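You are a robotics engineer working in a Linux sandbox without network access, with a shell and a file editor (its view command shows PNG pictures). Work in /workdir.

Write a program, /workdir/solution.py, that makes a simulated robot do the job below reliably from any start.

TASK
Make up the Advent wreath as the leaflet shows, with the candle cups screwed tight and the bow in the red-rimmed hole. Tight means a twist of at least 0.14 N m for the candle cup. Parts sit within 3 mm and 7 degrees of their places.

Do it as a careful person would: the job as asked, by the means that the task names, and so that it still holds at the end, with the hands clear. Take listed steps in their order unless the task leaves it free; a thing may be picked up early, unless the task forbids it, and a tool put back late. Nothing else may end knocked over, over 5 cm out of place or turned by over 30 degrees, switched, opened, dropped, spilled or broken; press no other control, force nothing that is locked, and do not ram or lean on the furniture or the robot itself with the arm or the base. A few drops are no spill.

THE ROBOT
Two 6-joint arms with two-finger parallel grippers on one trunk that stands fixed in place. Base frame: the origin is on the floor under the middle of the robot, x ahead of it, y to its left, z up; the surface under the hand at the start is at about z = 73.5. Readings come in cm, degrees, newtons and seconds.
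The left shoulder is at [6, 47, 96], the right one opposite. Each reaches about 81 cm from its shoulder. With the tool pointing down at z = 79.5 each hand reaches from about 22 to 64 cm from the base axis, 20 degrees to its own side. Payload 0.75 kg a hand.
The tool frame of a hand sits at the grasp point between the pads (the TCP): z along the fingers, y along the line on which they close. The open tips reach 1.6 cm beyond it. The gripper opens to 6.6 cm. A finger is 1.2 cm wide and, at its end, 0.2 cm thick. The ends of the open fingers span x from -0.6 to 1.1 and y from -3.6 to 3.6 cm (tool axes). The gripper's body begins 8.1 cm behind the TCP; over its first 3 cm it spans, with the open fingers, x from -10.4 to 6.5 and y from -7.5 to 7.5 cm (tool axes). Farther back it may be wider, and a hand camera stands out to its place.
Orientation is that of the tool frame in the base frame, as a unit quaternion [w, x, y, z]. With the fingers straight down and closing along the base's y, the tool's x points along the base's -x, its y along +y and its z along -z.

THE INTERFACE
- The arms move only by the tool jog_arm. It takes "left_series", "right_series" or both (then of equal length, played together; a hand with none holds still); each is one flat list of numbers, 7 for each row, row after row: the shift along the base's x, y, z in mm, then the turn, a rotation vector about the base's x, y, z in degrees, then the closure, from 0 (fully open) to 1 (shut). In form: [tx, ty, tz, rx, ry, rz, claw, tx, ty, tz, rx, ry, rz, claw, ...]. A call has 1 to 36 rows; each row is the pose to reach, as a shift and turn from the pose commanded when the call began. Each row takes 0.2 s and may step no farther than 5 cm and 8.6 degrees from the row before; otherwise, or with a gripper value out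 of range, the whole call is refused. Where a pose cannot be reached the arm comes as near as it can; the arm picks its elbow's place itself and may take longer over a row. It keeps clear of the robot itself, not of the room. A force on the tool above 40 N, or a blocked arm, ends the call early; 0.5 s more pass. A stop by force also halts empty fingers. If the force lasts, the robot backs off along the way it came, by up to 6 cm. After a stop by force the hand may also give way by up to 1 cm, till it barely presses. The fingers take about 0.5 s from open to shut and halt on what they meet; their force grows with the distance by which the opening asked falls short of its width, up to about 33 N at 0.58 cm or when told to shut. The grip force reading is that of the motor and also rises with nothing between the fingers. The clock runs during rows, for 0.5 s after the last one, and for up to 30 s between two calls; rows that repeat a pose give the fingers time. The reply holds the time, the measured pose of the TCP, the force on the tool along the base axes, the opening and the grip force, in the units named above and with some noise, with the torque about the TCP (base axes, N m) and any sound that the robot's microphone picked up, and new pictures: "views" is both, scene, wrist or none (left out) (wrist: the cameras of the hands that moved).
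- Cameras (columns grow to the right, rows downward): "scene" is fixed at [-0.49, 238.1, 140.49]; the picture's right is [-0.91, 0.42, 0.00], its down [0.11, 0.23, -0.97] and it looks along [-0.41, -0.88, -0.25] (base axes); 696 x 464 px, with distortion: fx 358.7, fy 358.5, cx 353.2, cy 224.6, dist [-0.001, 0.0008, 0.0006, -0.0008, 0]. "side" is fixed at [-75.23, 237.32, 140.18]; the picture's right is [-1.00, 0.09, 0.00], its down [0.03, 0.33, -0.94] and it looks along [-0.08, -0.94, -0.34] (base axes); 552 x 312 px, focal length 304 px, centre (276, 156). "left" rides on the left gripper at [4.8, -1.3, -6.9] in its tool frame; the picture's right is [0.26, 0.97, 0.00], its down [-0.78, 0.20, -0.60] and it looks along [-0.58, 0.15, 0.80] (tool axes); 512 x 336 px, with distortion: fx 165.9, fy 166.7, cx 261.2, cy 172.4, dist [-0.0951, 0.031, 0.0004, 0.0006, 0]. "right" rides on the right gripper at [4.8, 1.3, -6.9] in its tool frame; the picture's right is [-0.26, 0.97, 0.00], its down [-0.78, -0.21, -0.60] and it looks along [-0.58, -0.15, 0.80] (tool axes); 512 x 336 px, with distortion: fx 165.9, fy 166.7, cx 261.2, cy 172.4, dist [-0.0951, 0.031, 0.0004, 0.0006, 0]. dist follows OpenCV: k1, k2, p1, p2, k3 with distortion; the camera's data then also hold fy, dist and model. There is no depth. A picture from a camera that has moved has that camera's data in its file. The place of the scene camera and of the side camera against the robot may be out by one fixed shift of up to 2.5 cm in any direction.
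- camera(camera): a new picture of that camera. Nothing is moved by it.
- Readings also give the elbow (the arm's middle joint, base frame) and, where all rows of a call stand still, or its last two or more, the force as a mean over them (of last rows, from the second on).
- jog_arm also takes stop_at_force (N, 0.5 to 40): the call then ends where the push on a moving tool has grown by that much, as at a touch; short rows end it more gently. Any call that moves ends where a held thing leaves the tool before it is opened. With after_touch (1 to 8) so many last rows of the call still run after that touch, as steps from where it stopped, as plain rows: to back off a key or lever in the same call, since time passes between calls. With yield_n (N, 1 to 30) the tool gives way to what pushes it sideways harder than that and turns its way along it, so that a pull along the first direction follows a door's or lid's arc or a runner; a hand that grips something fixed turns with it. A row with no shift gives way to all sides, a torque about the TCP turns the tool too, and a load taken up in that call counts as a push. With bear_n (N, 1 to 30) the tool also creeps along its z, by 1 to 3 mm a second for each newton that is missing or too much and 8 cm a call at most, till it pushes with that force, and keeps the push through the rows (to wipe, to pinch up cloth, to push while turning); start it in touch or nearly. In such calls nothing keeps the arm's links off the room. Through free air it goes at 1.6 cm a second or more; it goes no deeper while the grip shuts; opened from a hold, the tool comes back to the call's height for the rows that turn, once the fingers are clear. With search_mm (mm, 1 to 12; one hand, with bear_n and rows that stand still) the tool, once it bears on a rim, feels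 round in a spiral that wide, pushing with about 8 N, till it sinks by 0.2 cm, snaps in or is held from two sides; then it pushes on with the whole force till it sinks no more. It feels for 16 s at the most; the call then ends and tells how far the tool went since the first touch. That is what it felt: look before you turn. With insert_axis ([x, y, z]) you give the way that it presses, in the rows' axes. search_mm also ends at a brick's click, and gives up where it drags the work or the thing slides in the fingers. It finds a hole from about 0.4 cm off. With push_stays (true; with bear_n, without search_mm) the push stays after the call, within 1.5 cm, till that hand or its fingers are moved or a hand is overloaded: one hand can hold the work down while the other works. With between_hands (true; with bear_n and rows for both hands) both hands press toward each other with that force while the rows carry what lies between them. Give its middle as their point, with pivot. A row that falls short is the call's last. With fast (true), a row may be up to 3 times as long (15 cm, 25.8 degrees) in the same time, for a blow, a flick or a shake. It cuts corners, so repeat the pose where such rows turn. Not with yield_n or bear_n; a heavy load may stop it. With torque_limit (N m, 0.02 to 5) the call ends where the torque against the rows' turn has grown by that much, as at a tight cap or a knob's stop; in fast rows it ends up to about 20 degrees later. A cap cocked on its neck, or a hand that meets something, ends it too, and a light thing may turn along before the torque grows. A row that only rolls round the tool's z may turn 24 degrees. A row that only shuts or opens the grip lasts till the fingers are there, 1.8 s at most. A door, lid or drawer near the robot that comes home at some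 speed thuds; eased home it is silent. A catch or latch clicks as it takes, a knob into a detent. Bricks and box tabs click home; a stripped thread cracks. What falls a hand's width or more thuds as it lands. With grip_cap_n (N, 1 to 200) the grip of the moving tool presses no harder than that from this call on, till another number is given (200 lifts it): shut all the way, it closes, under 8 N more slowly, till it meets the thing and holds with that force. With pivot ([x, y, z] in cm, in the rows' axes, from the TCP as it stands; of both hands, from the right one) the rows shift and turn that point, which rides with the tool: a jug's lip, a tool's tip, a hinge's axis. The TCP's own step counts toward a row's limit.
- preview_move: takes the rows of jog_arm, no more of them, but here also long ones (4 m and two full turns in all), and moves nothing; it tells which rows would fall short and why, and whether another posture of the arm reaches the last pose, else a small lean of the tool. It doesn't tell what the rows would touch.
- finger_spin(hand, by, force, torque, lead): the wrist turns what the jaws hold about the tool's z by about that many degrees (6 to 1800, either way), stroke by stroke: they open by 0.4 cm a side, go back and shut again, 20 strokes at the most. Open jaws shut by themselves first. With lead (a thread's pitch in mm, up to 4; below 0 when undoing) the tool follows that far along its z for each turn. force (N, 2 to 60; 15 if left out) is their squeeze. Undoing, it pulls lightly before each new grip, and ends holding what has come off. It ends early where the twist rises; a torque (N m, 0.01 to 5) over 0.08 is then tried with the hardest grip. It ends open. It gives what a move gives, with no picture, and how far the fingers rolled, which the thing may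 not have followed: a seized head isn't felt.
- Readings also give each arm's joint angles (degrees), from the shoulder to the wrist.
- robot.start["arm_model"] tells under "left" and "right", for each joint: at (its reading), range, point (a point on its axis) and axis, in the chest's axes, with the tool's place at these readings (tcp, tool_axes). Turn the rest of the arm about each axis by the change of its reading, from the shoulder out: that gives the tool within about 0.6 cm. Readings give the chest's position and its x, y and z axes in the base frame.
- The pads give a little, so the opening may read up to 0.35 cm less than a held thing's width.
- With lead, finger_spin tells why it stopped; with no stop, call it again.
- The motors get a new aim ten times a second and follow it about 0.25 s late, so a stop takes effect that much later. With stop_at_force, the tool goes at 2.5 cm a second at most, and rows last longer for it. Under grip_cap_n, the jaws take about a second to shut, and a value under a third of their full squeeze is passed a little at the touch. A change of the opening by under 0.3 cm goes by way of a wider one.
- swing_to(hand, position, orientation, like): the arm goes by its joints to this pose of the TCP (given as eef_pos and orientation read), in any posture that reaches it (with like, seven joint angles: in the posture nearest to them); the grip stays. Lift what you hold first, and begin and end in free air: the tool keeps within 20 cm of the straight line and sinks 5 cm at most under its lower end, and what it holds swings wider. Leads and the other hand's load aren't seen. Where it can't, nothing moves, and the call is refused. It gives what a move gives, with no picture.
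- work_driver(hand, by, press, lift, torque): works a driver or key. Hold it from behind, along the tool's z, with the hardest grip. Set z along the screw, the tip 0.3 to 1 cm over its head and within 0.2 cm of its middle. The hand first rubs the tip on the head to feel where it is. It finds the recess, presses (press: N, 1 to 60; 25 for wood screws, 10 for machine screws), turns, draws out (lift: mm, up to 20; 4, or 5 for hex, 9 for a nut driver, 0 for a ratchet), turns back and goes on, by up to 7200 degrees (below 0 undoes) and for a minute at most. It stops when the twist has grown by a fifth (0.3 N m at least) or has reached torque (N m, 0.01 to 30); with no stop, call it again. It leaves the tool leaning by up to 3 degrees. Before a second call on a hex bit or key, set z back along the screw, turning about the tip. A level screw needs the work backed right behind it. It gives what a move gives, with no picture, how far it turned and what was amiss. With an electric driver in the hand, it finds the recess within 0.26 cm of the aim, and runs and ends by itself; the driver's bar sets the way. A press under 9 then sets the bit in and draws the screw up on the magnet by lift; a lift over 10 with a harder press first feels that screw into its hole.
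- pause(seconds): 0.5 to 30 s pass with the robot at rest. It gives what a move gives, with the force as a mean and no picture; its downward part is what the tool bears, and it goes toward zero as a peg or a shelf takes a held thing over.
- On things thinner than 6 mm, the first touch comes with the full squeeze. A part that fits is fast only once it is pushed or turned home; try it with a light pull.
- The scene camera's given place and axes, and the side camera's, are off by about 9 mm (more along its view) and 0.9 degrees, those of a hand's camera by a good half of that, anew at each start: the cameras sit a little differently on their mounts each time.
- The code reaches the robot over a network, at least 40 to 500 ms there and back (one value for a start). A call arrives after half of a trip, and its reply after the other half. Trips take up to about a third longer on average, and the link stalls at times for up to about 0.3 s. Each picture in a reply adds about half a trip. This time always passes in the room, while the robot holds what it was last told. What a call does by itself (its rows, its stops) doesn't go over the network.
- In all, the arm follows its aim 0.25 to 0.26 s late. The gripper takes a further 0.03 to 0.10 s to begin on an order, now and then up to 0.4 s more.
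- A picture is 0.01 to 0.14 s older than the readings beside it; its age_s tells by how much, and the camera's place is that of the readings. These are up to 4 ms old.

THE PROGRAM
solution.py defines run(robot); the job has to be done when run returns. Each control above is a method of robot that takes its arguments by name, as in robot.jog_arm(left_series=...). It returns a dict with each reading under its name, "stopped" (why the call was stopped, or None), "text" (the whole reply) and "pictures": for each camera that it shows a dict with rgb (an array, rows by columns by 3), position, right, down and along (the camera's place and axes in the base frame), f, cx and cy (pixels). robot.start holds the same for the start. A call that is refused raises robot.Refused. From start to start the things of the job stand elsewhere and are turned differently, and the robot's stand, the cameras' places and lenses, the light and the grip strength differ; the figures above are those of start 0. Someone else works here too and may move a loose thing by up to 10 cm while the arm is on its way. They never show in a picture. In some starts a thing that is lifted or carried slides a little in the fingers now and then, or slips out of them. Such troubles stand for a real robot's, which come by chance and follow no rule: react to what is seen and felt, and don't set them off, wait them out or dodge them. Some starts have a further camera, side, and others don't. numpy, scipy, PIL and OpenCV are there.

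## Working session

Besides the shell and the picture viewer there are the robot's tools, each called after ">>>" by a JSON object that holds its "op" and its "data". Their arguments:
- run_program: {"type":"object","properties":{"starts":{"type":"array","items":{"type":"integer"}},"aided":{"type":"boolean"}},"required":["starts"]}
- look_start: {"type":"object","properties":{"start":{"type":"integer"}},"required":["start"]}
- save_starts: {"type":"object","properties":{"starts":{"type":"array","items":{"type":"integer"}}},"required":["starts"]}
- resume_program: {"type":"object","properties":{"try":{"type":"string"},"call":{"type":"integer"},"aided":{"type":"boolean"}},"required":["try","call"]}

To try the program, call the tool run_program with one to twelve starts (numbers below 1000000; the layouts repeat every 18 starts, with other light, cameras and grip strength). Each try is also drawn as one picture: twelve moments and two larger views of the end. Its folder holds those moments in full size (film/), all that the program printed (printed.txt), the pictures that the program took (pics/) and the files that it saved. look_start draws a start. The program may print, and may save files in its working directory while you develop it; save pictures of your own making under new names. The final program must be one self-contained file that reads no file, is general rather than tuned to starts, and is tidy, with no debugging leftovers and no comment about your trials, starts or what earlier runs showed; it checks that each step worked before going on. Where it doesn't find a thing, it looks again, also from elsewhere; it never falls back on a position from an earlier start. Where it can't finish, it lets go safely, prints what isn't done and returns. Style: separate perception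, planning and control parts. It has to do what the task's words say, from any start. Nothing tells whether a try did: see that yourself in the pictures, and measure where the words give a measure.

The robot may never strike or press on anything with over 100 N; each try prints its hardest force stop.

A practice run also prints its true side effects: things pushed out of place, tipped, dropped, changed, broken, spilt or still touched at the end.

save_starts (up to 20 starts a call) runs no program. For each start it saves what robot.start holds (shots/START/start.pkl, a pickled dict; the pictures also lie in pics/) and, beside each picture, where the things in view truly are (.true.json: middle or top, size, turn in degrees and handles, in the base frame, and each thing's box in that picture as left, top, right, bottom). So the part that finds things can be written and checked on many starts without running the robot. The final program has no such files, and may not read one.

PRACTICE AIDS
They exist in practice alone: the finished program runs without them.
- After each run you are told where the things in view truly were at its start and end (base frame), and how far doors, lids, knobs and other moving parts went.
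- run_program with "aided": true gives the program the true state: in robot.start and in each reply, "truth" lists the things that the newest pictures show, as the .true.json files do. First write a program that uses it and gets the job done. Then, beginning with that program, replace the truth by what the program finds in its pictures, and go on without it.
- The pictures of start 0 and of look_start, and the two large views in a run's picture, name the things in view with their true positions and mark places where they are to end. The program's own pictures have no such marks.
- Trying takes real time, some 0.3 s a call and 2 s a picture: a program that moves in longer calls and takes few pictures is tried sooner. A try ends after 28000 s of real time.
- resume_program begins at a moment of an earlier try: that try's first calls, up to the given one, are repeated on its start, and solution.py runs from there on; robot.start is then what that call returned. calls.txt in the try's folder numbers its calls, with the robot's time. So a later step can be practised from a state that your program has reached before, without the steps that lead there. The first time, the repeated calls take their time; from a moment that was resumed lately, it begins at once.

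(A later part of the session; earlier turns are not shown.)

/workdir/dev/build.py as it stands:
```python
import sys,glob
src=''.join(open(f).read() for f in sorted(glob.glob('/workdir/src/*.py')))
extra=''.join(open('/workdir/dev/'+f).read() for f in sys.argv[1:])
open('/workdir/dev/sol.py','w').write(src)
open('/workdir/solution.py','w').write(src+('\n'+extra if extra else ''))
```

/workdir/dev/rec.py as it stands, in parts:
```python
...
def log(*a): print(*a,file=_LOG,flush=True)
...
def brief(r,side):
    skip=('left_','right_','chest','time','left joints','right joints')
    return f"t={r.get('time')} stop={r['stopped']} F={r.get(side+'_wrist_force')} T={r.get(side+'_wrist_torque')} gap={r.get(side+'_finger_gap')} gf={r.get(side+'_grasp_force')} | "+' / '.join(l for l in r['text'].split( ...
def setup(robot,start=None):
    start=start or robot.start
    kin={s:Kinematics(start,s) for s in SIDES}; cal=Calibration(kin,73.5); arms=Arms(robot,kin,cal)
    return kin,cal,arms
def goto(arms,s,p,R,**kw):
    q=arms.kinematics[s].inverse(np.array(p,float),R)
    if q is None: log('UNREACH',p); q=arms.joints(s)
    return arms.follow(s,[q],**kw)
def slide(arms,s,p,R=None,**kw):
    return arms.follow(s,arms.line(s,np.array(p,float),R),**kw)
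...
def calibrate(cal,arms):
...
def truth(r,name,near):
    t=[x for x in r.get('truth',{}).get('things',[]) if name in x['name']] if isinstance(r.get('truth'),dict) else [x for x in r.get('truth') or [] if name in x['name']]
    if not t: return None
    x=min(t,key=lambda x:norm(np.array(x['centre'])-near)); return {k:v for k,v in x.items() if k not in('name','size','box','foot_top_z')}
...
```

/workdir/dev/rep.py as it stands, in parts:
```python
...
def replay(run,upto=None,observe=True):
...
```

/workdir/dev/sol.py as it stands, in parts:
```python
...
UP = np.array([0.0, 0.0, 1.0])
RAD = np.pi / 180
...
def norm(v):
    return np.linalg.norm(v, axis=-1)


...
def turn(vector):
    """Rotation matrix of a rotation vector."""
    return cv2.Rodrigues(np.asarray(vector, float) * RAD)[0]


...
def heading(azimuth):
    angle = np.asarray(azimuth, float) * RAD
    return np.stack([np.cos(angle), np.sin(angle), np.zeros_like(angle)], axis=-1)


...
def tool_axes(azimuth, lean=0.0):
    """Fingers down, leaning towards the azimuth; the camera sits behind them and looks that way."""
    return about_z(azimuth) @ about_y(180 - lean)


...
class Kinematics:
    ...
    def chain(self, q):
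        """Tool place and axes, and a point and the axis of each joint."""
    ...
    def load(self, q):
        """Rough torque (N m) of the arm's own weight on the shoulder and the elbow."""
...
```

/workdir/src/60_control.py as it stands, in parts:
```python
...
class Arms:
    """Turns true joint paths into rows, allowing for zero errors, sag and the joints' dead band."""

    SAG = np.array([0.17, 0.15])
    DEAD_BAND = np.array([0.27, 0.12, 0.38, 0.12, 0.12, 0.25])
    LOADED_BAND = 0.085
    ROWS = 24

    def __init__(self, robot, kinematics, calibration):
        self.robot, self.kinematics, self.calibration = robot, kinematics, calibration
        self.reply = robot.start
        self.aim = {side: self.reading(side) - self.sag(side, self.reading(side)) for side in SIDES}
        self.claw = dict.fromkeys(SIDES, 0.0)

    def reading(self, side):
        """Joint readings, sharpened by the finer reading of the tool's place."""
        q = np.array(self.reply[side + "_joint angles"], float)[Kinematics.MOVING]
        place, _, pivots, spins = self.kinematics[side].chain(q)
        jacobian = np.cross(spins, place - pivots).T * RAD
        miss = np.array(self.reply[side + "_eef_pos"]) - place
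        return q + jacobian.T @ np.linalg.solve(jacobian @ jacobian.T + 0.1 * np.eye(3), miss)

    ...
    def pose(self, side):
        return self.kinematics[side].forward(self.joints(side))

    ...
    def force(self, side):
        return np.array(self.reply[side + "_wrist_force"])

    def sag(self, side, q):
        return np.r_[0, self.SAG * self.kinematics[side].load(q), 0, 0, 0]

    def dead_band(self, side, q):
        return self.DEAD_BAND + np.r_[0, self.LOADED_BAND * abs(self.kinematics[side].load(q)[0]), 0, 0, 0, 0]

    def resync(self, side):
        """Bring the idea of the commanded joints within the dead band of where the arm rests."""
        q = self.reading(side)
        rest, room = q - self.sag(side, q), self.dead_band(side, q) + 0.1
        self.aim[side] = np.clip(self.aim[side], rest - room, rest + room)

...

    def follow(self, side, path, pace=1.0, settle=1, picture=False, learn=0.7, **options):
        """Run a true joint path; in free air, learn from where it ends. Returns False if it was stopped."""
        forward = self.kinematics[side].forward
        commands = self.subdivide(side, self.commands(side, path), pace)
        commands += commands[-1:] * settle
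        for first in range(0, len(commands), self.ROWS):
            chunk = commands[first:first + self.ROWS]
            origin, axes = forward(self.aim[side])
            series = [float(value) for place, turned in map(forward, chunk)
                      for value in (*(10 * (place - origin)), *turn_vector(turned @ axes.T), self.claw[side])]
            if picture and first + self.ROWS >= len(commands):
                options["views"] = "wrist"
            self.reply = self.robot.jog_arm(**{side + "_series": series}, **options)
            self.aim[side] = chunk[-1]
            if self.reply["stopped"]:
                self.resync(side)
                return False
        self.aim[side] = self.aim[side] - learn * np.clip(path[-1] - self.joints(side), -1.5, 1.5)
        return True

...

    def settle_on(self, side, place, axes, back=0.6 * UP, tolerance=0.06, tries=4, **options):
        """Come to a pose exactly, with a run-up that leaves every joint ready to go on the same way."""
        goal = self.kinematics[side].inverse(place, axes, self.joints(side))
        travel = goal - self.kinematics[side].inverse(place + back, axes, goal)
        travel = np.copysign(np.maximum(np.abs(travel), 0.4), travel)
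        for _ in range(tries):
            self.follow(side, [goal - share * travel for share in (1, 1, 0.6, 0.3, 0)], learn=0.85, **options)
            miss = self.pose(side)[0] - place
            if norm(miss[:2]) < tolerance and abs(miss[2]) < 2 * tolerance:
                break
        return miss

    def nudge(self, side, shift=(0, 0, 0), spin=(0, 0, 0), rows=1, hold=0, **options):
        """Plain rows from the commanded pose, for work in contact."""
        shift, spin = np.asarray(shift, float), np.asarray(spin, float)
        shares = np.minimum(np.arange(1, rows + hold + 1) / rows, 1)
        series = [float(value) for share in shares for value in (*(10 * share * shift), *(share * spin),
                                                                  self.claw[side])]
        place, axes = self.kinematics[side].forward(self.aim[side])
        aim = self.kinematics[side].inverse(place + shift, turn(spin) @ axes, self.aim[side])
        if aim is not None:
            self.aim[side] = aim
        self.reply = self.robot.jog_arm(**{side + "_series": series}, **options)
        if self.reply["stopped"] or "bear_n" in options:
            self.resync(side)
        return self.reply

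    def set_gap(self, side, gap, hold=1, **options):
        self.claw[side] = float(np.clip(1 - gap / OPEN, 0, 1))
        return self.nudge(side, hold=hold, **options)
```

```bash
cd /workdir; cat runs/014_start1/dev.log | cut -c1-110
```

```text
axis 0
0.25 [0.3 0.1 0.1] [ 0.03 -0.03 -0.01] [-0.01  0.   -0.03 -0.   -0.02  0.  ]
0.5 [0.5 0.2 0.2] [ 0.04 -0.05 -0.01] [-0.02  0.03 -0.09 -0.01  0.    0.  ]
0.75 [0.6 0.2 0.1] [ 0.03 -0.05 -0.02] [-0.03  0.04 -0.09 -0.01 -0.01  0.  ]
1.0 [0.8 0.2 0.2] [ 0.04 -0.06 -0.03] [-0.04  0.06 -0.13 -0.01 -0.01  0.  ]
1.25 [1.  0.3 0.3] [ 0.03 -0.08  0.06] [-0.04  0.09 -0.19 -0.01  0.01 -0.1 ]
1.5 [1.1 0.4 0.3] [ 0.04 -0.09  0.06] [-0.04  0.09 -0.2  -0.01  0.   -0.1 ]
1.75 [1.1 0.3 0.3] [-0.   -0.05  0.12] [-0.07  0.1  -0.23  0.01  0.08 -0.2 ]
2.0 [1.4 0.4 0.5] [ 0.02 -0.07  0.1 ] [-0.09  0.11 -0.29  0.01  0.1  -0.2 ]
2.25 [1.6 0.5 0.6] [ 0.04 -0.1   0.1 ] [-0.09  0.11 -0.31  0.    0.09 -0.2 ]
2.5 [1.9 0.5 0.8] [ 0.04 -0.11  0.08] [-0.11  0.15 -0.39 -0.    0.12 -0.2 ]
2.75 [2.1 0.6 0.8] [ 0.02 -0.09  0.08] [-0.12  0.18 -0.44 -0.01  0.18 -0.2 ]
3.0 [2.3 0.6 0.9] [ 0.02 -0.1   0.06] [-0.13  0.19 -0.5  -0.01  0.2  -0.2 ]
3.25 [2.5 1.1 0.9] [ 0.06 -0.14  0.09] [-0.1   0.22 -0.54 -0.    0.17 -0.2 ]
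3.5 [2.8 0.3 0. ] [ 0.02 -0.    0.  ] [-0.24  0.33 -0.53  0.09  0.17 -0.3 ]
3.75 [3.1 0.4 0.1] [ 0.03 -0.01 -0.01] [-0.25  0.38 -0.62  0.08  0.2  -0.3 ]
4.0 [3.3 0.5 0.2] [ 0.05 -0.04 -0.01] [-0.25  0.38 -0.64  0.08  0.18 -0.3 ]
4.25 [3.4 0.6 0.2] [ 0.06 -0.05 -0.01] [-0.25  0.39 -0.65  0.08  0.17 -0.3 ]
4.5 [3.5 0.7 0.3] [ 0.06 -0.06 -0.01] [-0.25  0.41 -0.7   0.08  0.2  -0.3 ]
axis 1
0.25 [0.2 0.2 0.1] [ 0.03 -0.03  0.  ] [ 0.    0.   -0.03  0.   -0.02  0.  ]
0.5 [0.3 0.4 0.2] [ 0.04 -0.04  0.01] [ 0.01  0.02 -0.08  0.    0.    0.  ]
0.75 [0.4 0.7 0.2] [ 0.06 -0.06  0.02] [ 0.03  0.04 -0.11  0.01 -0.02  0.  ]
1.0 [0.5 0.9 0.2] [ 0.06 -0.05  0.03] [ 0.04  0.1  -0.19  0.01  0.01  0.  ]
1.25 [ 0.2  1.1 -0.3] [-0.01  0.03 -0.  ] [ 0.1   0.16 -0.2  -0.    0.08  0.1 ]
1.5 [ 0.3  1.3 -0.2] [-0.01  0.03  0.  ] [ 0.11  0.2  -0.28  0.    0.11  0.1 ]
1.75 [0.4 1.5 0. ] [0.02 0.   0.01] [ 0.12  0.19 -0.3   0.01  0.1   0.1 ]
2.0 [ 0.4  2.  -0.3] [ 0.03  0.01 -0.02] [ 0.18  0.26 -0.37 -0.01  0.1   0.2 ]
2.25 [ 0.5  2.2 -0.2] [ 0.04 -0.   -0.01] [ 0.19  0.29 -0.41 -0.    0.1   0.2 ]
2.5 [ 0.6  2.4 -0.2] [ 0.06 -0.02 -0.  ] [ 0.2   0.3  -0.43 -0.    0.08  0.2 ]
2.75 [0.6 2.5 0. ] [ 0.06 -0.02  0.  ] [ 0.2   0.3  -0.47  0.    0.12  0.2 ]
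3.0 [0.7 2.7 0.1] [ 0.09 -0.05  0.01] [ 0.21  0.3  -0.49  0.    0.1   0.2 ]
3.25 [0.8 2.9 0.1] [ 0.1  -0.06  0.02] [ 0.22  0.31 -0.51  0.01  0.09  0.2 ]
3.5 [0.6 3.2 0.1] [ 0.1  -0.05 -0.02] [ 0.28  0.34 -0.55 -0.01  0.12  0.3 ]
3.75 [0.7 3.3 0.1] [ 0.1  -0.05 -0.01] [ 0.28  0.37 -0.59 -0.01  0.12  0.3 ]
4.0 [0.6 3.6 0.1] [ 0.13 -0.05 -0.09] [ 0.31  0.38 -0.6   0.    0.11  0.4 ]
4.25 [0.7 3.7 0.2] [ 0.14 -0.06 -0.09] [ 0.31  0.39 -0.65  0.01  0.14  0.4 ]
4.5 [0.7 4.1 0.3] [ 0.06 -0.1   0.05] [ 0.39  0.41 -0.7  -0.1   0.2   0.4 ]
axis 2
0.25 [0.2 0.3 0.4] [ 0.05 -0.05  0.01] [ 0.01 -0.03 -0.03  0.   -0.01  0.  ]
0.5 [0.4 0.9 0.7] [ 0.12 -0.12  0.04] [ 0.04 -0.04 -0.1   0.01 -0.02  0.  ]
0.75 [0.4 1.  1. ] [ 0.1  -0.1   0.04] [ 0.05 -0.06 -0.14  0.02  0.06  0.  ]
1.0 [0.6 0.9 1.5] [ 0.12 -0.13  0.02] [ 0.03 -0.09 -0.19  0.01  0.1   0.  ]
1.25 [0.7 1.  1.7] [ 0.11 -0.12  0.02] [ 0.03 -0.09 -0.24  0.01  0.17  0.  ]
1.5 [0.7 1.1 2. ] [ 0.13 -0.14  0.03] [ 0.04 -0.12 -0.25  0.01  0.18  0.  ]
1.75 [0.6 1.1 2.1] [ 0.09 -0.1   0.03] [ 0.05 -0.13 -0.29  0.02  0.28  0.  ]
2.0 [0.6 1.2 2.3] [ 0.11 -0.12  0.03] [ 0.06 -0.15 -0.3   0.02  0.28  0.  ]
2.25 [0.7 1.4 2.6] [ 0.14 -0.15  0.04] [ 0.07 -0.17 -0.32  0.02  0.28  0.  ]
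2.5 [0.7 1.3 3. ] [ 0.14 -0.19  0.07] [ 0.08 -0.22 -0.31 -0.01  0.3   0.  ]
2.75 [0.7 1.4 3.2] [ 0.16 -0.2   0.08] [ 0.09 -0.23 -0.32 -0.    0.3   0.  ]
3.0 [0.6 1.3 3.4] [ 0.12 -0.16  0.07] [ 0.09 -0.26 -0.36 -0.    0.41  0.  ]
3.25 [0.7 1.6 3.8] [ 0.17 -0.21  0.09] [ 0.11 -0.29 -0.39  0.    0.4   0.  ]
3.5 [0.5 1.4 4. ] [ 0.08 -0.12  0.08] [ 0.11 -0.3  -0.43  0.    0.58  0.  ]
3.75 [0.6 1.6 4.3] [ 0.12 -0.16  0.09] [ 0.12 -0.32 -0.45  0.    0.58  0.  ]
4.0 [0.6 1.8 4.4] [ 0.14 -0.17  0.1 ] [ 0.13 -0.33 -0.48  0.01  0.59  0.  ]
4.25 [0.7 2.  4.7] [ 0.17 -0.21  0.11] [ 0.14 -0.36 -0.5   0.01  0.59  0.  ]
4.5 [0.8 2.1 4.9] [ 0.19 -0.23  0.11] [ 0.14 -0.37 -0.51  0.01  0.58  0.  ]
axis 3
0.1 [ 0.1  0.5 -0.1] [ 0.35  0.02 -0.02] [-0.09 -0.02  0.1   0.4  -0.29 -0.3 ]
0.2 [0.1 0.3 0. ] [ 0.36  0.01 -0.03] [-0.11 -0.06  0.15  0.4  -0.31 -0.3 ]
0.3 [0.  0.1 0. ] [ 0.35  0.01 -0.04] [-0.12 -0.1   0.19  0.39 -0.31 -0.3 ]
0.4 [-0.1  0.   0. ] [ 0.34  0.02 -0.04] [-0.12 -0.11  0.2   0.39 -0.3  -0.3 ]
0.5 [ 0.1  0.3 -0.1] [ 0.68  0.04 -0.08] [-0.23 -0.13  0.3   0.79 -0.59 -0.6 ]
0.6 [ 0.   0.1 -0.1] [ 0.68  0.04 -0.09] [-0.24 -0.16  0.36  0.79 -0.61 -0.6 ]
0.7 [ 0.   0.  -0.1] [ 0.7   0.05 -0.13] [-0.27 -0.19  0.38  0.81 -0.61 -0.6 ]
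0.8 [ 0.1  0.2 -0.2] [ 1.01  0.06 -0.07] [-0.39 -0.22  0.5   1.2  -0.89 -1.  ]
0.9 [ 0.   0.  -0.2] [ 1.01  0.06 -0.08] [-0.4  -0.26  0.56  1.2  -0.91 -1.  ]
1.0 [-0.1 -0.2 -0.2] [ 1.    0.07 -0.09] [-0.41 -0.29  0.6   1.2  -0.9  -1.  ]
1.1 [-0.1 -0.3 -0.2] [ 1.    0.07 -0.1 ] [-0.41 -0.3   0.6   1.2  -0.9  -1.  ]
1.2 [-0.1 -0.1 -0.3] [ 1.33  0.18 -0.11] [-0.55 -0.32  0.69  1.68 -1.1  -1.4 ]
1.3 [-0.2 -0.3 -0.3] [ 1.36  0.14 -0.12] [-0.56 -0.36  0.78  1.68 -1.19 -1.4 ]
1.4 [-0.3 -0.5 -0.3] [ 1.37  0.16 -0.16] [-0.59 -0.4   0.82  1.7  -1.19 -1.4 ]
1.5 [-0.2 -0.8 -0.2] [ 1.37  0.14 -0.19] [-0.62 -0.44  0.87  1.69 -1.21 -1.4 ]
1.6 [-0.1 -0.6  0.1] [ 1.7   0.16 -0.23] [-0.73 -0.53  0.97  2.09 -1.41 -1.7 ]
1.7 [-0.2 -0.7  0.2] [ 1.69  0.17 -0.23] [-0.73 -0.55  0.98  2.09 -1.39 -1.7 ]
1.8 [-0.2 -0.8  0.2] [ 1.68  0.17 -0.24] [-0.74 -0.55  0.99  2.09 -1.39 -1.7 ]
axis 4
0.1 [0.2 0.1 0.1] [-0.   -0.03  0.1 ] [-0.01  0.02 -0.06 -0.    0.02 -0.1 ]
0.2 [ 0.1 -0.5 -0.6] [-0.09  0.32 -0.02] [-0.13  0.18 -0.18  0.19  0.32 -0.2 ]
0.3 [ 0.3 -0.4 -0.4] [-0.08  0.3  -0.02] [-0.13  0.19 -0.24  0.19  0.34 -0.2 ]
0.4 [ 0.6 -0.3 -0.3] [-0.07  0.25  0.06] [-0.14  0.2  -0.27  0.19  0.32 -0.3 ]
0.5 [ 0.5 -1.   0. ] [-0.11  0.74  0.06] [-0.35  0.27 -0.52  0.58  0.92 -0.7 ]
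0.6 [ 0.8 -0.8  0.2] [ 0.01  0.71 -0.02] [-0.38  0.29 -0.55  0.67  0.84 -0.7 ]
0.7 [ 1.2 -0.3  0.3] [ 0.1   0.61 -0.01] [-0.36  0.3  -0.57  0.68  0.72 -0.7 ]
0.8 [ 0.7 -0.4 -0.2] [-0.06  0.95 -0.05] [-0.37  0.44 -0.75  0.78  1.12 -0.7 ]
0.9 [ 1.  -0.2 -0.1] [-0.01  0.93 -0.1 ] [-0.4   0.45 -0.78  0.8   1.09 -0.7 ]
1.0 [ 1.2 -0.1  0. ] [-0.    0.91 -0.1 ] [-0.4   0.47 -0.84  0.8   1.11 -0.7 ]
1.1 [ 0.8 -0.5 -0.4] [-0.15  1.2  -0.07] [-0.44  0.6  -0.96  0.89  1.42 -0.8 ]
1.2 [ 1.  -0.4 -0.2] [-0.12  1.16 -0.07] [-0.44  0.59 -0.98  0.89  1.41 -0.8 ]
1.3 [ 1.2 -0.3 -0.1] [-0.11  1.15 -0.08] [-0.45  0.61 -1.04  0.88  1.43 -0.8 ]
1.4 [1.2 0.2 0.6] [0.05 1.4  0.02] [-0.54  0.63 -1.24  1.29  1.73 -1.2 ]
1.5 [ 0.8 -0.1  0.1] [-0.02  1.72  0.05] [-0.62  0.74 -1.34  1.49  2.02 -1.4 ]
1.6 [1.  0.  0.3] [0.01 1.69 0.04] [-0.62  0.73 -1.37  1.49  2.01 -1.4 ]
1.7 [1.3 0.1 0.4] [ 0.08  1.71 -0.04] [-0.66  0.76 -1.43  1.58  2.02 -1.4 ]
1.8 [0.9 0.  0.4] [ 0.05  1.89 -0.09] [-0.67  0.76 -1.46  1.67  2.2  -1.4 ]
axis 5
0.1 [0.2 0.1 0. ] [ 0.   -0.01 -0.  ] [-0.    0.03 -0.06 -0.    0.02  0.  ]
0.2 [0.3 0.1 0.1] [ 0.03 -0.01 -0.04] [-0.03  0.03 -0.07  0.02  0.01  0.  ]
0.3 [1.1 0.1 0.2] [ 0.02 -0.21  0.18] [-0.06  0.03 -0.09 -0.09 -0.11 -0.2 ]
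0.4 [1.2 0.1 0.2] [ 0.03 -0.22  0.17] [-0.06  0.04 -0.1  -0.09 -0.11 -0.2 ]
0.5 [1.3 0.2 0.3] [ 0.04 -0.24  0.17] [-0.06  0.03 -0.11 -0.09 -0.12 -0.2 ]
0.6 [1.4 0.2 0.3] [ 0.04 -0.23  0.17] [-0.07  0.06 -0.16 -0.09 -0.09 -0.2 ]
0.7 [1.5 0.3 0.3] [ 0.04 -0.26  0.27] [-0.06  0.07 -0.17 -0.09 -0.1  -0.3 ]
0.8 [ 1.4 -0.6  0.4] [-0.22 -0.32  0.45] [-0.05  0.03 -0.15 -0.39  0.02 -0.3 ]
0.9 [1.2 0.6 0.4] [ 0.08 -0.36  0.92] [-0.05  0.04 -0.13  0.02 -0.17 -1.  ]
1.0 [1.2 0.5 0.3] [ 0.06 -0.34  0.91] [-0.05  0.08 -0.15  0.01 -0.16 -1.  ]
1.1 [1.2 0.5 0.2] [ 0.06 -0.33  0.91] [-0.05  0.09 -0.15  0.01 -0.16 -1.  ]
1.2 [0.5 0.4 0.3] [ 0.1  -0.13  1.38] [-0.13  0.07 -0.15  0.32  0.04 -1.7 ]
1.3 [0.6 0.4 0.3] [ 0.1  -0.14  1.37] [-0.13  0.08 -0.16  0.32  0.04 -1.7 ]
1.4 [0.7 0.4 0.3] [ 0.11 -0.14  1.36] [-0.14  0.08 -0.17  0.32  0.03 -1.7 ]
1.5 [0.8 0.4 0.3] [ 0.07 -0.09  1.37] [-0.15  0.12 -0.24  0.32  0.13 -1.7 ]
1.6 [0.9 0.4 0.3] [ 0.08 -0.1   1.36] [-0.15  0.12 -0.25  0.31  0.13 -1.7 ]
1.7 [ 0.8 -0.8 -0.1] [-0.26 -0.07  1.53] [-0.17  0.14 -0.24  0.01  0.33 -1.7 ]
1.8 [ 0.9 -0.7  0. ] [-0.24 -0.09  1.53] [-0.17  0.14 -0.25  0.01  0.32 -1.7 ]
```

```bash
cd /workdir
cat > /tmp/a.py <<'E'
import json,glob
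for k in range(18):
    T={}
    for f in glob.glob(f'/workdir/shots/{k}/pics/*.true.json'):
        for t in json.load(open(f))['things']: T[(t['name'],*t['centre'])]=t
    yc=[t['centre'][1]-26.2 for t in T.values() if t['name'].startswith('pink')]
    short={'pine cone pick':'C','red bauble pick':'R','gold bauble pick':'G','bow pick':'B','candle cup':'u'}
    print(k,'yc=%.0f'%yc[0],' '.join(f"{short[t['name']]}({t['centre'][0]:.0f},{t['centre'][1]:.0f},{t['centre'][2]:.1f})t{t['tilt']}" for t in sorted(T.values(),key=lambda t:t['name']) if t['name'] in short), [t['name'] for t in T.values() if t['name'] not in short and 'candle' not in t['name']])
E
python3 /tmp/a.py
```

```text
0 yc=-5 B(29,-34,77.0)t0 u(40,36,76.0)t0 u(38,23,76.0)t0 u(38,14,76.0)t0 G(70,-35,75.6)t70 G(37,-55,75.3)t101 C(30,-23,75.9)t94 C(59,-34,75.9)t94 C(36,-58,75.0)t94 C(38,-21,75.9)t94 R(64,-41,75.6)t70 R(47,-38,75.6)t70 []
1 yc=5 B(31,-14,77.0)t0 u(51,51,75.3)t52 u(26,42,76.0)t0 u(27,35,76.0)t0 u(44,47,76.0)t0 G(48,-30,75.6)t70 C(50,-34,75.9)t94 C(54,-38,75.6)t51 C(58,-40,75.0)t96 C(44,-38,75.7)t50 R(36,-28,75.6)t71 R(42,-16,77.3)t3 []
2 yc=0 B(37,-24,76.2)t48 u(32,30,76.0)t0 u(29,39,76.0)t0 u(58,37,76.0)t0 u(56,50,75.1)t0 G(47,-23,77.0)t25 G(34,-56,74.7)t71 C(57,-30,76.2)t113 C(42,-51,75.3)t118 C(28,-29,75.9)t94 C(38,-53,75.0)t94 R(49,-25,75.6)t71 []
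3 yc=0 B(35,-32,76.2)t47 u(28,22,76.0)t0 u(40,46,75.3)t53 u(47,25,76.0)t0 u(55,46,75.3)t53 G(50,-24,75.6)t71 G(41,-34,76.4)t111 C(39,-20,75.9)t94 C(46,-53,75.0)t94 R(50,-30,76.0)t92 R(60,-30,75.6)t71 ['fir ring']
4 yc=5 B(29,-24,76.2)t48 u(40,32,76.0)t0 u(32,43,76.0)t0 u(43,44,76.0)t0 G(46,-11,75.6)t71 G(58,-32,75.6)t71 C(50,-49,75.0)t94 C(39,-38,76.2)t117 C(40,-27,76.2)t118 C(65,-28,75.9)t94 R(47,-27,75.6)t70 R(30,-28,75.6)t70 []
5 yc=0 B(48,-22,76.2)t47 u(40,27,76.0)t0 u(27,33,76.0)t0 u(34,41,76.0)t0 u(63,28,76.0)t0 G(37,-34,75.6)t71 G(60,-23,75.6)t70 C(55,-38,78.0)t2 C(49,-39,75.9)t94 C(46,-43,75.8)t68 R(38,-24,75.6)t71 R(37,-30,75.6)t70 []
6 yc=0 B(27,-32,77.0)t0 u(60,36,76.0)t0 u(48,20,76.0)t0 u(47,43,76.0)t0 G(70,-25,75.6)t70 G(48,-16,75.6)t71 C(56,-47,75.3)t118 C(41,-31,76.2)t118 C(38,-36,75.9)t94 C(32,-37,75.9)t94 R(45,-46,74.7)t70 R(57,-25,75.6)t70 []
7 yc=0 B(40,-22,77.0)t0 u(53,46,75.3)t52 u(29,40,76.0)t0 u(61,33,76.0)t0 u(26,29,76.0)t0 G(23,-32,75.6)t70 C(51,-23,75.9)t94 C(35,-35,75.9)t94 C(38,-31,75.9)t94 C(66,-36,75.9)t94 R(51,-40,75.6)t70 R(56,-18,75.6)t70 []
8 yc=0 B(28,-21,77.0)t0 u(26,32,76.0)t0 u(28,25,76.0)t0 u(28,39,76.0)t0 u(56,42,76.0)t0 G(50,-24,75.6)t70 G(23,-39,75.6)t70 C(63,-29,75.9)t94 C(39,-38,75.9)t94 C(38,-31,75.9)t94 C(38,-46,75.0)t84 R(69,-30,75.6)t70 []
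9 yc=0 B(38,-28,76.3)t47 u(59,33,76.0)t0 u(26,30,76.0)t0 u(63,40,76.0)t0 u(33,39,76.0)t0 G(39,-35,75.6)t71 G(70,-29,75.6)t70 C(47,-16,75.9)t94 C(50,-47,75.0)t94 C(45,-50,75.0)t94 R(21,-29,75.3)t55 R(41,-41,75.6)t70 []
10 yc=0 B(33,-21,77.0)t0 u(41,24,76.0)t0 u(40,46,75.3)t53 u(47,48,75.1)t0 G(39,-32,76.4)t109 G(46,-36,77.6)t4 C(58,-37,75.9)t94 C(64,-30,75.9)t94 C(29,-26,75.9)t94 C(41,-34,76.3)t119 R(42,-36,76.6)t119 R(65,-55,74.7)t70 []
11 yc=0 B(51,-36,76.3)t47 u(31,25,76.0)t0 u(28,33,76.0)t0 u(41,19,76.0)t0 G(31,-53,74.7)t70 G(64,-28,75.6)t70 C(48,-49,75.0)t94 C(57,-34,76.2)t117 C(40,-35,75.9)t94 C(29,-27,75.9)t94 R(38,-59,74.7)t70 R(50,-17,75.6)t71 []
12 yc=5 B(28,-29,77.0)t0 u(31,26,76.0)t0 u(45,43,76.0)t0 u(37,37,76.0)t0 u(63,39,76.0)t0 G(35,-10,75.6)t70 G(23,-8,75.6)t70 C(65,-35,75.9)t94 C(57,-45,75.3)t118 C(50,-26,75.9)t94 C(31,-17,75.9)t94 R(57,-14,75.6)t70 []
13 yc=0 B(63,-25,76.2)t47 u(63,40,76.0)t0 u(29,30,76.0)t0 u(46,29,76.0)t0 G(27,-16,75.6)t71 G(74,-40,75.6)t70 C(50,-40,75.9)t94 C(37,-40,75.9)t94 C(40,-49,75.0)t94 C(34,-20,75.9)t94 R(58,-24,75.6)t71 R(39,-39,75.6)t71 []
14 yc=0 B(28,-25,77.0)t0 u(30,38,76.0)t0 u(30,18,76.0)t0 u(27,25,76.0)t0 G(56,-25,75.6)t71 G(50,-50,74.7)t71 C(57,-54,75.3)t118 C(40,-16,76.2)t118 C(57,-48,75.3)t118 C(61,-26,75.9)t94 R(50,-16,75.6)t71 R(52,-37,77.3)t5 []
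15 yc=0 B(34,-36,77.0)t0 u(30,33,76.0)t0 u(35,43,76.0)t0 u(31,23,76.0)t0 G(27,-12,75.6)t70 G(40,-56,74.7)t70 C(54,-20,78.0)t0 C(39,-32,75.9)t94 C(47,-54,75.3)t118 C(57,-46,75.0)t82 R(48,-41,75.6)t70 R(74,-34,75.6)t70 []
16 yc=-10 B(32,-46,76.3)t47 u(64,28,76.0)t0 u(28,24,76.0)t0 u(35,33,76.0)t0 G(37,-32,75.6)t70 G(34,-48,75.6)t70 C(60,-49,75.9)t94 C(48,-34,75.9)t94 C(31,-40,75.9)t94 C(58,-35,75.9)t94 R(50,-29,75.6)t70 R(74,-46,75.6)t70 []
17 yc=0 B(46,-43,77.0)t0 u(42,19,76.0)t0 u(28,25,76.0)t0 u(33,40,76.0)t0 G(57,-38,76.5)t111 G(40,-25,75.6)t71 C(40,-39,75.9)t94 C(52,-43,75.6)t51 C(32,-39,75.9)t94 C(38,-21,75.9)t94 R(57,-41,75.6)t71 R(38,-37,76.8)t127 []
```

```bash
cd /workdir; python3 - <<'E'
s=open('src/60_control.py').read()
a=s.index('    def settle_on'); b=s.index('    def nudge')
s=s[:a]+'''    def point(self, side, local):
        place, axes = self.pose(side)
        return place + axes @ local

    def shift(self, side, step, local=np.zeros(3), rows=1, hold=1, **options):
        """Move a point that rides with the tool by a pure shift, which the arm follows more finely than a turn."""
        q = self.reading(side)
        place, axes, pivots, spins = self.kinematics[side].chain(q)
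        by_shift = np.linalg.pinv(np.vstack([np.cross(spins, place - pivots).T, 5 * spins.T]) * RAD, 2e-3)[:, :3]
        moves = np.cross(spins, place + axes @ local - pivots).T * RAD
        band = self.dead_band(side, q)
        play = np.clip(self.aim[side] - q + self.sag(side, q), -band, band)
        start, crossed = np.clip(play, -0.85 * band, 0.85 * band), 0.85 * band
        command = np.array(step, float)
        for _ in range(80):
            pushed = start + by_shift @ command
            command += 0.6 * (step - moves @ (pushed - np.clip(pushed, -crossed, crossed)))
        self.nudge(side, command, rows=rows, hold=hold, **options)
        now, driven = self.reading(side), by_shift @ command
        sliding = (now - q) * np.sign(driven) > self.CREEP
        play = np.where(sliding, np.sign(driven) * band, np.clip(play + driven - (now - q), -band, band))
        return now - self.sag(side, now) + play

    def servo(self, side, goal, local=np.zeros(3), tolerance=0.03, tries=8):
        """Bring a point that rides with the tool exactly to a goal in free air. Returns what is left."""
        for _ in range(tries):
            miss = goal - self.point(side, local)
            if norm(miss[:2]) < tolerance and abs(miss[2]) < 3 * tolerance:
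                break
            far = norm(miss) > 0.4
            self.aim[side] = self.shift(side, miss * (0.85 if far else 1), local, rows=1 + int(norm(miss) / 0.8))
        return goal - self.point(side, local)

'''+s[b:]
s=s.replace("    LOADED_BAND = 0.085\n","    LOADED_BAND = 0.085\n    CREEP = 0.13\n").replace("learn=0.7","learn=0.5")
open('src/60_control.py','w').write(s)
E
cat > dev/e8.py <<'E'
def fine(arms,s,p,loc=np.zeros(3),tag='',**kw):
    n=len(arms.robot.log); m=arms.servo(s,np.array(p,float),loc,**kw); log('  fine',tag,len(arms.robot.log)-n,m*10)
def exp(robot):
    kin,cal,arms=setup(robot); calibrate(cal,arms); s='right'
    bias=cal.values[:3]-[41.1,0,77.4]; log('bias',bias)
    t=truth(robot.start,'cone',np.array([54,-20,78])); log(t)
    g=np.array(t['centre'])+bias+[0,0,0.4]; R=tool_axes(35,40); arms.claw[s]=0.15
    goto(arms,s,g-6*R[:,2]+[0,0,6],R); slide(arms,s,g-4*R[:,2],R,pace=0.5,picture=True,settle=2); slide(arms,s,g-0.5*R[:,2],R,pace=0.3); fine(arms,s,g,tolerance=0.06)
    arms.set_gap(s,0,hold=3,views='wrist'); log('grip',brief(arms.reply,s),truth(arms.reply,'cone',g))
    slide(arms,s,g+[0,0,3],R,pace=0.15); slide(arms,s,g+[0,0,7],R,pace=0.5,picture=True,settle=2); log('lift',brief(arms.reply,s),truth(arms.reply,'cone',g))
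    site=np.array([41.1,0,77.4])+12*heading(-68); h=site+bias+[0,0,3.6+0.8]
    slide(arms,s,h+[0,0,3],R,pace=0.6); slide(arms,s,h,R,pace=0.3); fine(arms,s,h); arms.nudge(s,hold=1,views='wrist')
    t=truth(arms.reply,'cone',h); log('hover',len(robot.log)-1,site,t,arms.pose(s)[0])
    loc=arms.pose(s)[1].T@(np.array(t['centre'])-[0,0,3.2]+bias-arms.pose(s)[0]); log('tip in tool',loc)
    y=R[:,1]; x=np.cross(y,UP)
    for off in (0.3*y,0.2*y,0.15*y,0.1*y,0*y,-0.1*y,-0.15*y,-0.2*y,-0.3*y,0.1*x,-0.1*x,0.15*x,-0.15*x,0.2*x,-0.2*x):
        goal=site+bias+off
        fine(arms,s,goal+[0,0,0.7],loc,tolerance=0.1); fine(arms,s,goal+[0,0,0.15],loc)
        zs=[]
        for k in range(3):
            arms.shift(s,np.array([0,0,-0.2]),loc,**({'views':'wrist'} if k==2 else {})); zs.append(10*(arms.point(s,loc)-goal))
        t=truth(arms.reply,'cone',h); log('peck',len(robot.log)-1,10*np.array([off@x,off@y]),*zs,arms.force(s),10*(np.array(t['centre'])-[0,0,3.2]-site),t['tilt'])
        arms.nudge(s,[0,0,1.4],rows=3,hold=1); arms.resync(s)
E
cd dev; python3 build.py rec.py e8.py
```

```text
(no output)
```

>>> {"op": "run_program", "data": {"starts": [15], "aided": true}}

```text
start 15: the program ran to its end; ended at 309 s after 254 calls; force stops 0; side effects: adv cone0 is still touched; picture: runs/015_start15/film.png
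truly, at the start (base frame, cm): pink candle middle [53.6, 26.2, 81.2], turned -90.0 degrees; purple candle middle [53.6, 37.4, 81.2], turned -90.0 degrees; purple candle middle [53.6, 31.8, 81.2], turned -90.0 degrees; purple candle middle [53.6, 20.6, 81.2], turned -90.0 degrees; pine cone pick middle [53.6, -19.9, 78.0], turned -90.0 degrees; pine cone pick middle [38.6, -31.9, 75.9], turned 128.0 degrees; pine cone pick middle [46.8, -54.5, 75.3], turned 98.0 degrees; pine cone pick middle [57.2, -46.3, 75.0], turned -156.0 degrees; red bauble pick middle [48.3, -40.6, 75.6], turned -122.0 degrees; red bauble pick middle [73.7, -34.1, 75.6], turned 0.0 degrees; gold bauble pick middle [27.4, -11.7, 75.6], turned -156.0 degrees; gold bauble pick middle [40.5, -55.8, 74.7], turned -96.0 degrees; bow pick middle [33.9, -36.2, 77.0], turned -176.0 degrees; candle cup middle [29.8, 33.4, 76.0], turned -167.0 degrees; candle cup middle [35.2, 43.0, 76.0], turned 147.0 degrees; candle cup middle [31.1, 22.8, 76.0], turned 105.0 degrees
truly, at the end (base frame, cm): pink candle middle [53.6, 26.2, 81.2], turned -90.0 degrees; purple candle middle [53.6, 37.4, 81.2], turned -90.0 degrees; purple candle middle [53.6, 31.8, 81.2], turned -90.0 degrees; purple candle middle [53.6, 20.6, 81.2], turned -90.0 degrees; pine cone pick middle [45.1, -11.6, 80.5], turned -91.0 degrees; pine cone pick middle [38.6, -31.9, 75.9], turned 128.0 degrees; pine cone pick middle [46.8, -54.5, 75.3], turned 98.0 degrees; red bauble pick middle [73.7, -34.1, 75.6], turned -1.0 degrees; gold bauble pick middle [27.4, -11.7, 75.6], turned -156.0 degrees; gold bauble pick middle [40.5, -55.8, 74.7], turned -96.0 degrees; bow pick middle [33.9, -36.2, 77.0], turned -176.0 degrees; candle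 cup middle [29.8, 33.4, 76.0], turned -167.0 degrees; candle cup middle [35.2, 43.0, 76.0], turned 147.0 degrees; candle cup middle [31.1, 22.8, 76.0], turned 105.0 degrees; candle cup middle [41.0, 36.3, 76.0], turned 104.0 degrees; fir ring middle [41.0, -0.1, 76.3], turned -91.0 degrees
```

```bash
cd /workdir; tail -n +17 runs/015_start15/dev.log | cut -c1-260
```

```text
bias [ 0.   -0.2   0.06]
{'centre': [53.6, -19.9, 78.0], 'yaw': -90.0, 'tilt': 0}
  fine  2 [ 0.21 -0.33 -0.93]
grip t=59.5 stop=None F=[-5.0, -4.0, 6.0] T=[-0.04, 0.06, 0.02] gap=2.76 gf=30.1 |  {'centre': [53.7, -20.0, 78.1], 'yaw': -88.0, 'tilt': 5}
lift t=69.3 stop=None F=[-0.4, 0.3, -5.5] T=[-0.02, -0.18, 0.02] gap=2.76 gf=30.1 |  {'centre': [53.6, -20.2, 85.0], 'yaw': -88.0, 'tilt': 5}
  fine  8 [4.04 2.06 4.55]
hover 37 [ 45.6  -11.13  77.4 ] {'centre': [45.2, -11.6, 81.0], 'yaw': -88.0, 'tilt': 5} [ 45.22 -11.51  81.44]
tip in tool [ 2.33 -0.21  2.72]
  fine  3 [-0.25 -0.02 -0.23]
  fine  8 [ 2.17 -2.01 -0.3 ]
peck 51 [-0.  3.] [-1.31  2.52  2.57] [-0.3   3.26  0.87] [0.43 3.61 0.21] [-4.7 -3.5  4.1] [-1.95  5.26 -0.  ] 5
  fine  4 [-0.81  0.51 -0.17]
  fine  8 [-0.32 -0.51 -0.38]
peck 67 [-0.  2.] [1.6  2.12 1.7 ] [0.9  1.68 0.13] [1.51 1.97 0.  ] [-6.  -7.3 10.5] [-0.95  3.26 -0.  ] 5
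  fine  3 [ 0.22 -0.03 -0.04]
  fine  8 [-0.93 -0.16 -0.61]
peck 82 [-0.   1.5] [1.21 0.67 2.42] [-0.11  0.25  0.25] [2.11 1.54 0.22] [-0.2 -0.1  3.5] [ 0.05  2.26 -0.  ] 5
  fine  6 [ 0.23 -0.01 -0.02]
  fine  8 [ 2.61 -0.3   1.51]
peck 100 [-0.  1.] [ 1.03 -0.17  0.14] [ 1.51  0.43 -0.22] [ 1.72  0.45 -0.  ] [-7.3 -5.8  8.1] [-0.95  0.26 -0.  ] 5
  fine  3 [ 0.21 -0.3   0.38]
  fine  8 [ 0.56 -0.85 -0.18]
peck 115 [0. 0.] [2.61 1.46 2.43] [ 0.53  0.24 -0.59] [ 1.59  0.31 -0.94] [-5.1 -7.8  7.9] [ 0.05  0.26 -1.  ] 4
  fine  2 [ 0.35 -0.41 -0.06]
  fine  8 [1.32 0.92 1.24]
peck 129 [ 0. -1.] [ 2.17 -1.38  1.15] [ 0.91 -1.35 -1.51] [ 1.4  -0.64 -3.46] [-1.5 -5.3  4.7] [ 1.05 -2.74 -3.  ] 4
  fine  3 [ 0.45 -0.06  0.06]
  fine  3 [-0.25 -0.07 -0.69]
peck 139 [ 0.  -1.5] [0.15 0.28 0.77] [ 0.42  0.66 -0.24] [ 0.63  0.97 -0.2 ] [-1.8 -2.   5.6] [-0.95 -1.74 -0.  ] 5
  fine  3 [-0.39 -0.66 -0.34]
  fine  8 [-1.47 -1.44 -1.6 ]
peck 154 [ 0. -2.] [1.6  1.32 1.96] [1.74 2.16 0.95] [ 2.23  2.69 -0.13] [-0.9 -0.9  2.4] [ 2.05  0.26 -0.  ] 6
  fine  3 [ 0.51 -0.22 -0.04]
  fine  5 [ 0.03  0.12 -0.18]
peck 166 [ 0. -3.] [ 0.98 -0.52  1.91] [ 1.57 -0.76  0.12] [1.55 0.17 0.17] [-2.3 -3.9  4.6] [ 2.05 -2.74 -0.  ] 5
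  fine  3 [-0.4  -0.66 -1.83]
  fine  8 [ 0.63 -0.16  0.18]
peck 181 [ 1. -0.] [3.62 0.79 1.76] [ 3.37  0.74 -0.22] [ 4.17  1.09 -0.62] [-7.5 -7.7  8.4] [ 3.05  1.26 -0.  ] 5
  fine  3 [-0.69  0.71  0.01]
  fine  8 [-1.03 -0.76 -0.71]
peck 196 [-1.  0.] [1.74 0.63 1.65] [1.35 1.63 1.21] [2.57 1.99 0.18] [-0.3  0.4  2.3] [ 0.05  0.26 -0.  ] 5
  fine  3 [0.36 0.17 0.76]
  fine  8 [-0.18  0.47  0.03]
peck 211 [ 1.5 -0. ] [2.06 0.92 1.41] [ 1.97  1.03 -0.37] [ 2.14  1.15 -0.46] [-7.4 -6.8  7.2] [ 1.05  1.26 -0.  ] 5
  fine  2 [ 0.78  0.16 -0.55]
  fine  8 [-0.81  1.29  0.32]
peck 225 [-1.5  0. ] [2.36 0.13 1.67] [ 0.6  -0.6  -1.52] [ 0.68 -0.57 -1.58] [-3.4 -5.7  4.4] [-1.95 -2.74 -1.  ] 5
  fine  2 [0.36 0.16 0.61]
  fine  8 [ 1.39 -1.09  0.53]
peck 239 [ 2. -0.] [-0.14  2.41  0.47] [ 0.29  3.04 -0.5 ] [ 0.56  3.26 -0.48] [-2.2 -2.5  7. ] [ 0.05  3.26 -0.  ] 5
  fine  3 [0.17 0.93 0.59]
  fine  7 [-0.2   0.1   0.01]
peck 253 [-2.  0.] [1.42 0.19 1.69] [ 1.67  0.37 -0.52] [ 2.42  0.91 -0.66] [-3.5 -3.   7.4] [-1.95 -1.74 -0.  ] 5
```

```bash
cd /workdir/dev; cat > /tmp/a.py <<'E'
import sys; sys.path.insert(0,'/workdir/dev')
from rep import *
L,kin,cal,arms,V=replay('015_start15',upto=17); s='right'
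q0=None
for i in range(26,68):
    n,kw,r=L[i]; arms.reply=r; q=arms.reading(s); p=np.array(r['right_eef_pos'])*10; row=np.array(kw['right_series'][-7:])
    if q0 is not None:
        place, axes, pivots, spins = kin[s].chain(q0)
        J=np.linalg.inv(np.vstack([np.cross(spins, place - pivots).T,  spins.T]) * RAD)[:, :3]
        print(i,row[:3].round(1),(p-p0).round(1),'|',J@row[:3]/10,q-q0)
    else: print(q,arms.dead_band(s,q))
    q0,p0=q,p
E
python3 /tmp/a.py
```

```text
[ 28.43  26.41 103.4   20.8    9.5  -25.2 ] [0.27 0.68 0.38 0.12 0.12 0.25]
27 [-92.3  95.4 -22.1] [-85.6  95.8  -4.9] | [ 17.55  -2.49  10.01 -48.13 -11.82  60.2 ] [ 16.68  -1.04   3.31 -59.4   -1.2   71.8 ]
28 [ -0.3  -5.  -33.9] [ -1.5  -2.5 -31.6] | [ -0.47   3.74   1.91 -22.58  -4.63  22.5 ] [ -0.3    3.8    0.93 -24.9   -3.2   24.5 ]
29 [-0.7  6.3  2.7] [-1.7  0.4 -4. ] | [ 0.71  0.13 -1.02  7.01  0.83 -6.52] [ 0.3   0.44 -0.23  3.5   0.59 -2.5 ]
30 [ 6.2 -0.3 14.2] [0.8 1.1 2.1] | [ -0.66  -1.42  -1.17  24.17   0.9  -24.77] [ -0.17  -0.05  -1.3   21.2    1.39 -21.8 ]
31 [ 2.5 -0.5  2.6] [ 2.4 -0.7  1.9] | [-0.29 -0.17 -0.38  3.85  0.3  -4.09] [-0.28 -0.09 -0.42  3.9   0.41 -4.1 ]
32 [0.5 0.  0.9] [0.  0.2 2.4] | [-0.05 -0.06 -0.12  0.95  0.12 -1.  ] [ 0.   -0.31 -0.04  1.4   0.27 -1.5 ]
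33 [ -4.1  -4.3 -15.7] [2.3 1.  1. ] | [ -0.03   1.29   1.74 -12.13  -2.54  12.22] [ -0.02   0.07   0.77 -17.1   -1.98  17.  ]
34 [-5.9  2.4 -3.2] [-3.  -1.  -2.5] | [ 0.82  0.1   0.67 -8.88 -0.04  9.51] [ 0.36 -0.02  0.77 -9.3   0.01  9.9 ]
35 [-1.2  0.2 -1.4] [-0.8  0.8 -1.8] | [ 0.14  0.1   0.18 -2.8  -0.06  2.91] [ 0.16  0.23  0.09 -3.8  -0.09  3.9 ]
36 [ 7.4  0.5 14.4] [-2.7 -2.7 -3.3] | [ -0.69  -1.26  -1.54  26.69   0.82 -27.32] [ -0.26   0.    -0.31  20.6    0.78 -20.9 ]
37 [0. 0. 0.] [0.2 0.1 0.4] | [0. 0. 0. 0. 0. 0.] [-0.   -0.01 -0.05  0.    0.02 -0.1 ]
38 [-3.5  7.2 -7.9] [2.9 6.9 4.2] | [ 1.06  1.41 -0.59 -8.86 -0.1   9.69] [ 0.52  0.29 -1.02 -5.9   0.19  6.3 ]
39 [-3.9 -1.9  0.5] [-1.2  0.1 -0.4] | [ 0.21 -0.61  1.05 -3.51 -0.18  3.68] [ 0.21 -0.02  0.26 -4.2   0.01  4.4 ]
40 [-1.7 -0.3 -1.9] [-1.7 -0.1 -1.3] | [ 0.14  0.07  0.38 -3.44 -0.19  3.57] [ 0.19 -0.01  0.42 -4.3  -0.12  4.5 ]
41 [-1.1 -0.9 -8.7] [ 0.1  0.6 -3.9] | [  0.02   1.     0.44 -10.6   -0.76  10.68] [  0.05   0.59   0.23 -10.7   -0.58  10.8 ]
42 [-1.7 -1.1 -2.5] [-1.2 -0.7 -2.8] | [ 0.06  0.09  0.52 -5.44 -0.19  5.52] [ 0.01  0.2   0.45 -6.7  -0.31  6.7 ]
43 [ 8.   1.4 14.3] [ 0.2 -1.4  0.4] | [ -0.68  -1.16  -1.72  28.54   0.31 -29.19] [ -0.33  -0.1   -1.    25.8    0.83 -26.2 ]
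44 [-2.9  3.5 -7.6] [1.2 2.2 1.9] | [ 0.64  1.09 -0.06 -8.84 -0.34  9.36] [ 0.31  0.02 -0.07 -8.2   0.08  8.5 ]
45 [-0.5 -6.9 -4.8] [-1.5  0.4 -1. ] | [-0.63 -0.03  1.39 -8.29 -1.09  7.89] [-0.    0.01  0.64 -8.8  -0.92  8.5 ]
46 [ 0.7 -0.9  2.7] [ 0.9 -3.1 -1.3] | [-0.16 -0.38  0.01  3.72  0.05 -3.85] [-0.36 -0.    0.23  0.6  -0.17 -0.4 ]
47 [-1.2  7.3  1.3] [-0.1 -0.7 -0.5] | [ 0.84  0.37 -1.12  5.27  0.83 -4.67] [ 0.08  0.   -0.17  4.3   0.59 -3.8 ]
48 [0.2 2.6 1.2] [-1.7  4.7  1.7] | [ 0.24  0.09 -0.53  3.03  0.35 -2.87] [ 0.53  0.02 -0.52  3.2   0.38 -3.  ]
49 [-0.1  0.4 -1.9] [0.6 0.5 0.8] | [ 0.05  0.29 -0.05 -1.87 -0.1   1.92] [-0.    0.   -0.14 -0.1   0.02 -0.3 ]
50 [ 0.1  0.5 -1.7] [ 0.9  0.9 -1.8] | [ 0.04  0.29 -0.09 -1.55 -0.08  1.59] [ 0.02  0.39 -0.27 -1.3  -0.02  1.2 ]
51 [ 4.  -1.9 -0.7] [ 0.9  0.1 -0.5] | [-0.58  0.28 -0.36  1.92 -0.3  -2.36] [-0.16  0.17 -0.17  1.   -0.27 -0.9 ]
52 [ 0.  0. 14.] [-0.6 -2.1  2.1] | [ -0.    -1.92  -0.07  15.56   1.04 -15.65] [ -0.16  -0.49  -0.19  11.6    0.89 -11.6 ]
53 [ 4.8 -3.1  6.6] [ 2.5 -2.2  4.5] | [-0.79 -0.74 -0.34  8.77  0.34 -9.41] [ -0.53  -0.53  -0.45   9.8    0.73 -10.5 ]
54 [1.2 0.1 1.3] [0.9 1.  1.8] | [-0.11 -0.05 -0.26  1.73  0.2  -1.82] [ 0.   -0.1  -0.29  1.5   0.27 -1.5 ]
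55 [-2.5 -3.3 -3.9] [ 1.6 -0.1  0.9] | [-0.08 -0.03  1.1  -4.12 -0.9   4.1 ] [-0.1   0.    0.15 -4.1  -0.58  3.5 ]
56 [-5.   2.4 -1.5] [-1.6 -1.1 -1.7] | [ 0.73 -0.04  0.48 -4.62 -0.01  5.18] [ 0.19 -0.05  0.56 -5.1  -0.12  5.8 ]
57 [ -3.2  -1.7 -15.5] [-0.2  0.  -2.9] | [  0.14   1.62   1.06 -14.98  -1.83  15.2 ] [  0.04   0.35   0.95 -18.6   -1.49  18.7 ]
58 [-2.9 -0.1 -3.1] [-2.3  0.9 -3. ] | [ 0.28  0.16  0.57 -6.87 -0.15  7.12] [ 0.31  0.27  0.33 -6.5  -0.1   6.8 ]
59 [ 6.5 -0.1 10.1] [-2.2 -2.  -1.6] | [ -0.66  -0.82  -1.19  19.66   0.27 -20.25] [ -0.16  -0.14  -0.13  15.9    0.32 -16.1 ]
60 [ -3.   -3.6 -12.8] [0.7 0.6 0.6] | [ -0.05   1.16   1.28 -18.22  -1.46  18.29] [ -0.01   0.     0.62 -16.7   -0.89  16.3 ]
61 [-3.1  2.2 -1.2] [ 0.  -0.5 -1.6] | [ 0.54  0.1   0.15 -3.49  0.26  3.91] [ 0.05  0.19  0.19 -6.2   0.08  6.7 ]
62 [ 4.9  6.  15.4] [ 0.9 -0.2  1.1] | [  0.09  -1.18  -2.    33.34   0.79 -33.42] [ -0.05  -0.06  -1.25  25.5    1.4  -25.4 ]
63 [-3.  -2.2 -8.4] [1.3 1.6 1.9] | [  0.09   0.68   1.   -11.38  -1.    11.52] [ 0.08 -0.01  0.15 -9.4  -0.51  9.3 ]
64 [-1.4 -0.3 -1.4] [-1.6  0.1 -1. ] | [ 0.1   0.05  0.31 -3.13 -0.12  3.22] [ 0.19 -0.    0.39 -5.3  -0.1   5.4 ]
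65 [-0.6 -0.6 -4.7] [ 0.5  1.2 -0.6] | [-0.    0.53  0.25 -6.69 -0.32  6.72] [-0.    0.2   0.06 -6.4  -0.41  6.4 ]
66 [6.  0.5 1.8] [-0.1 -0.4 -1.1] | [-0.56  0.33 -1.15  8.64 -0.11 -9.1 ] [-0.11  0.15 -0.21  4.9  -0.08 -4.8 ]
67 [-2.5  2.6 -2. ] [ 0.4  0.4 -0.2] | [ 0.5   0.29 -0.02 -3.52  0.21  3.9 ] [ 0.04  0.1  -0.11 -0.8   0.09  0.6 ]
```

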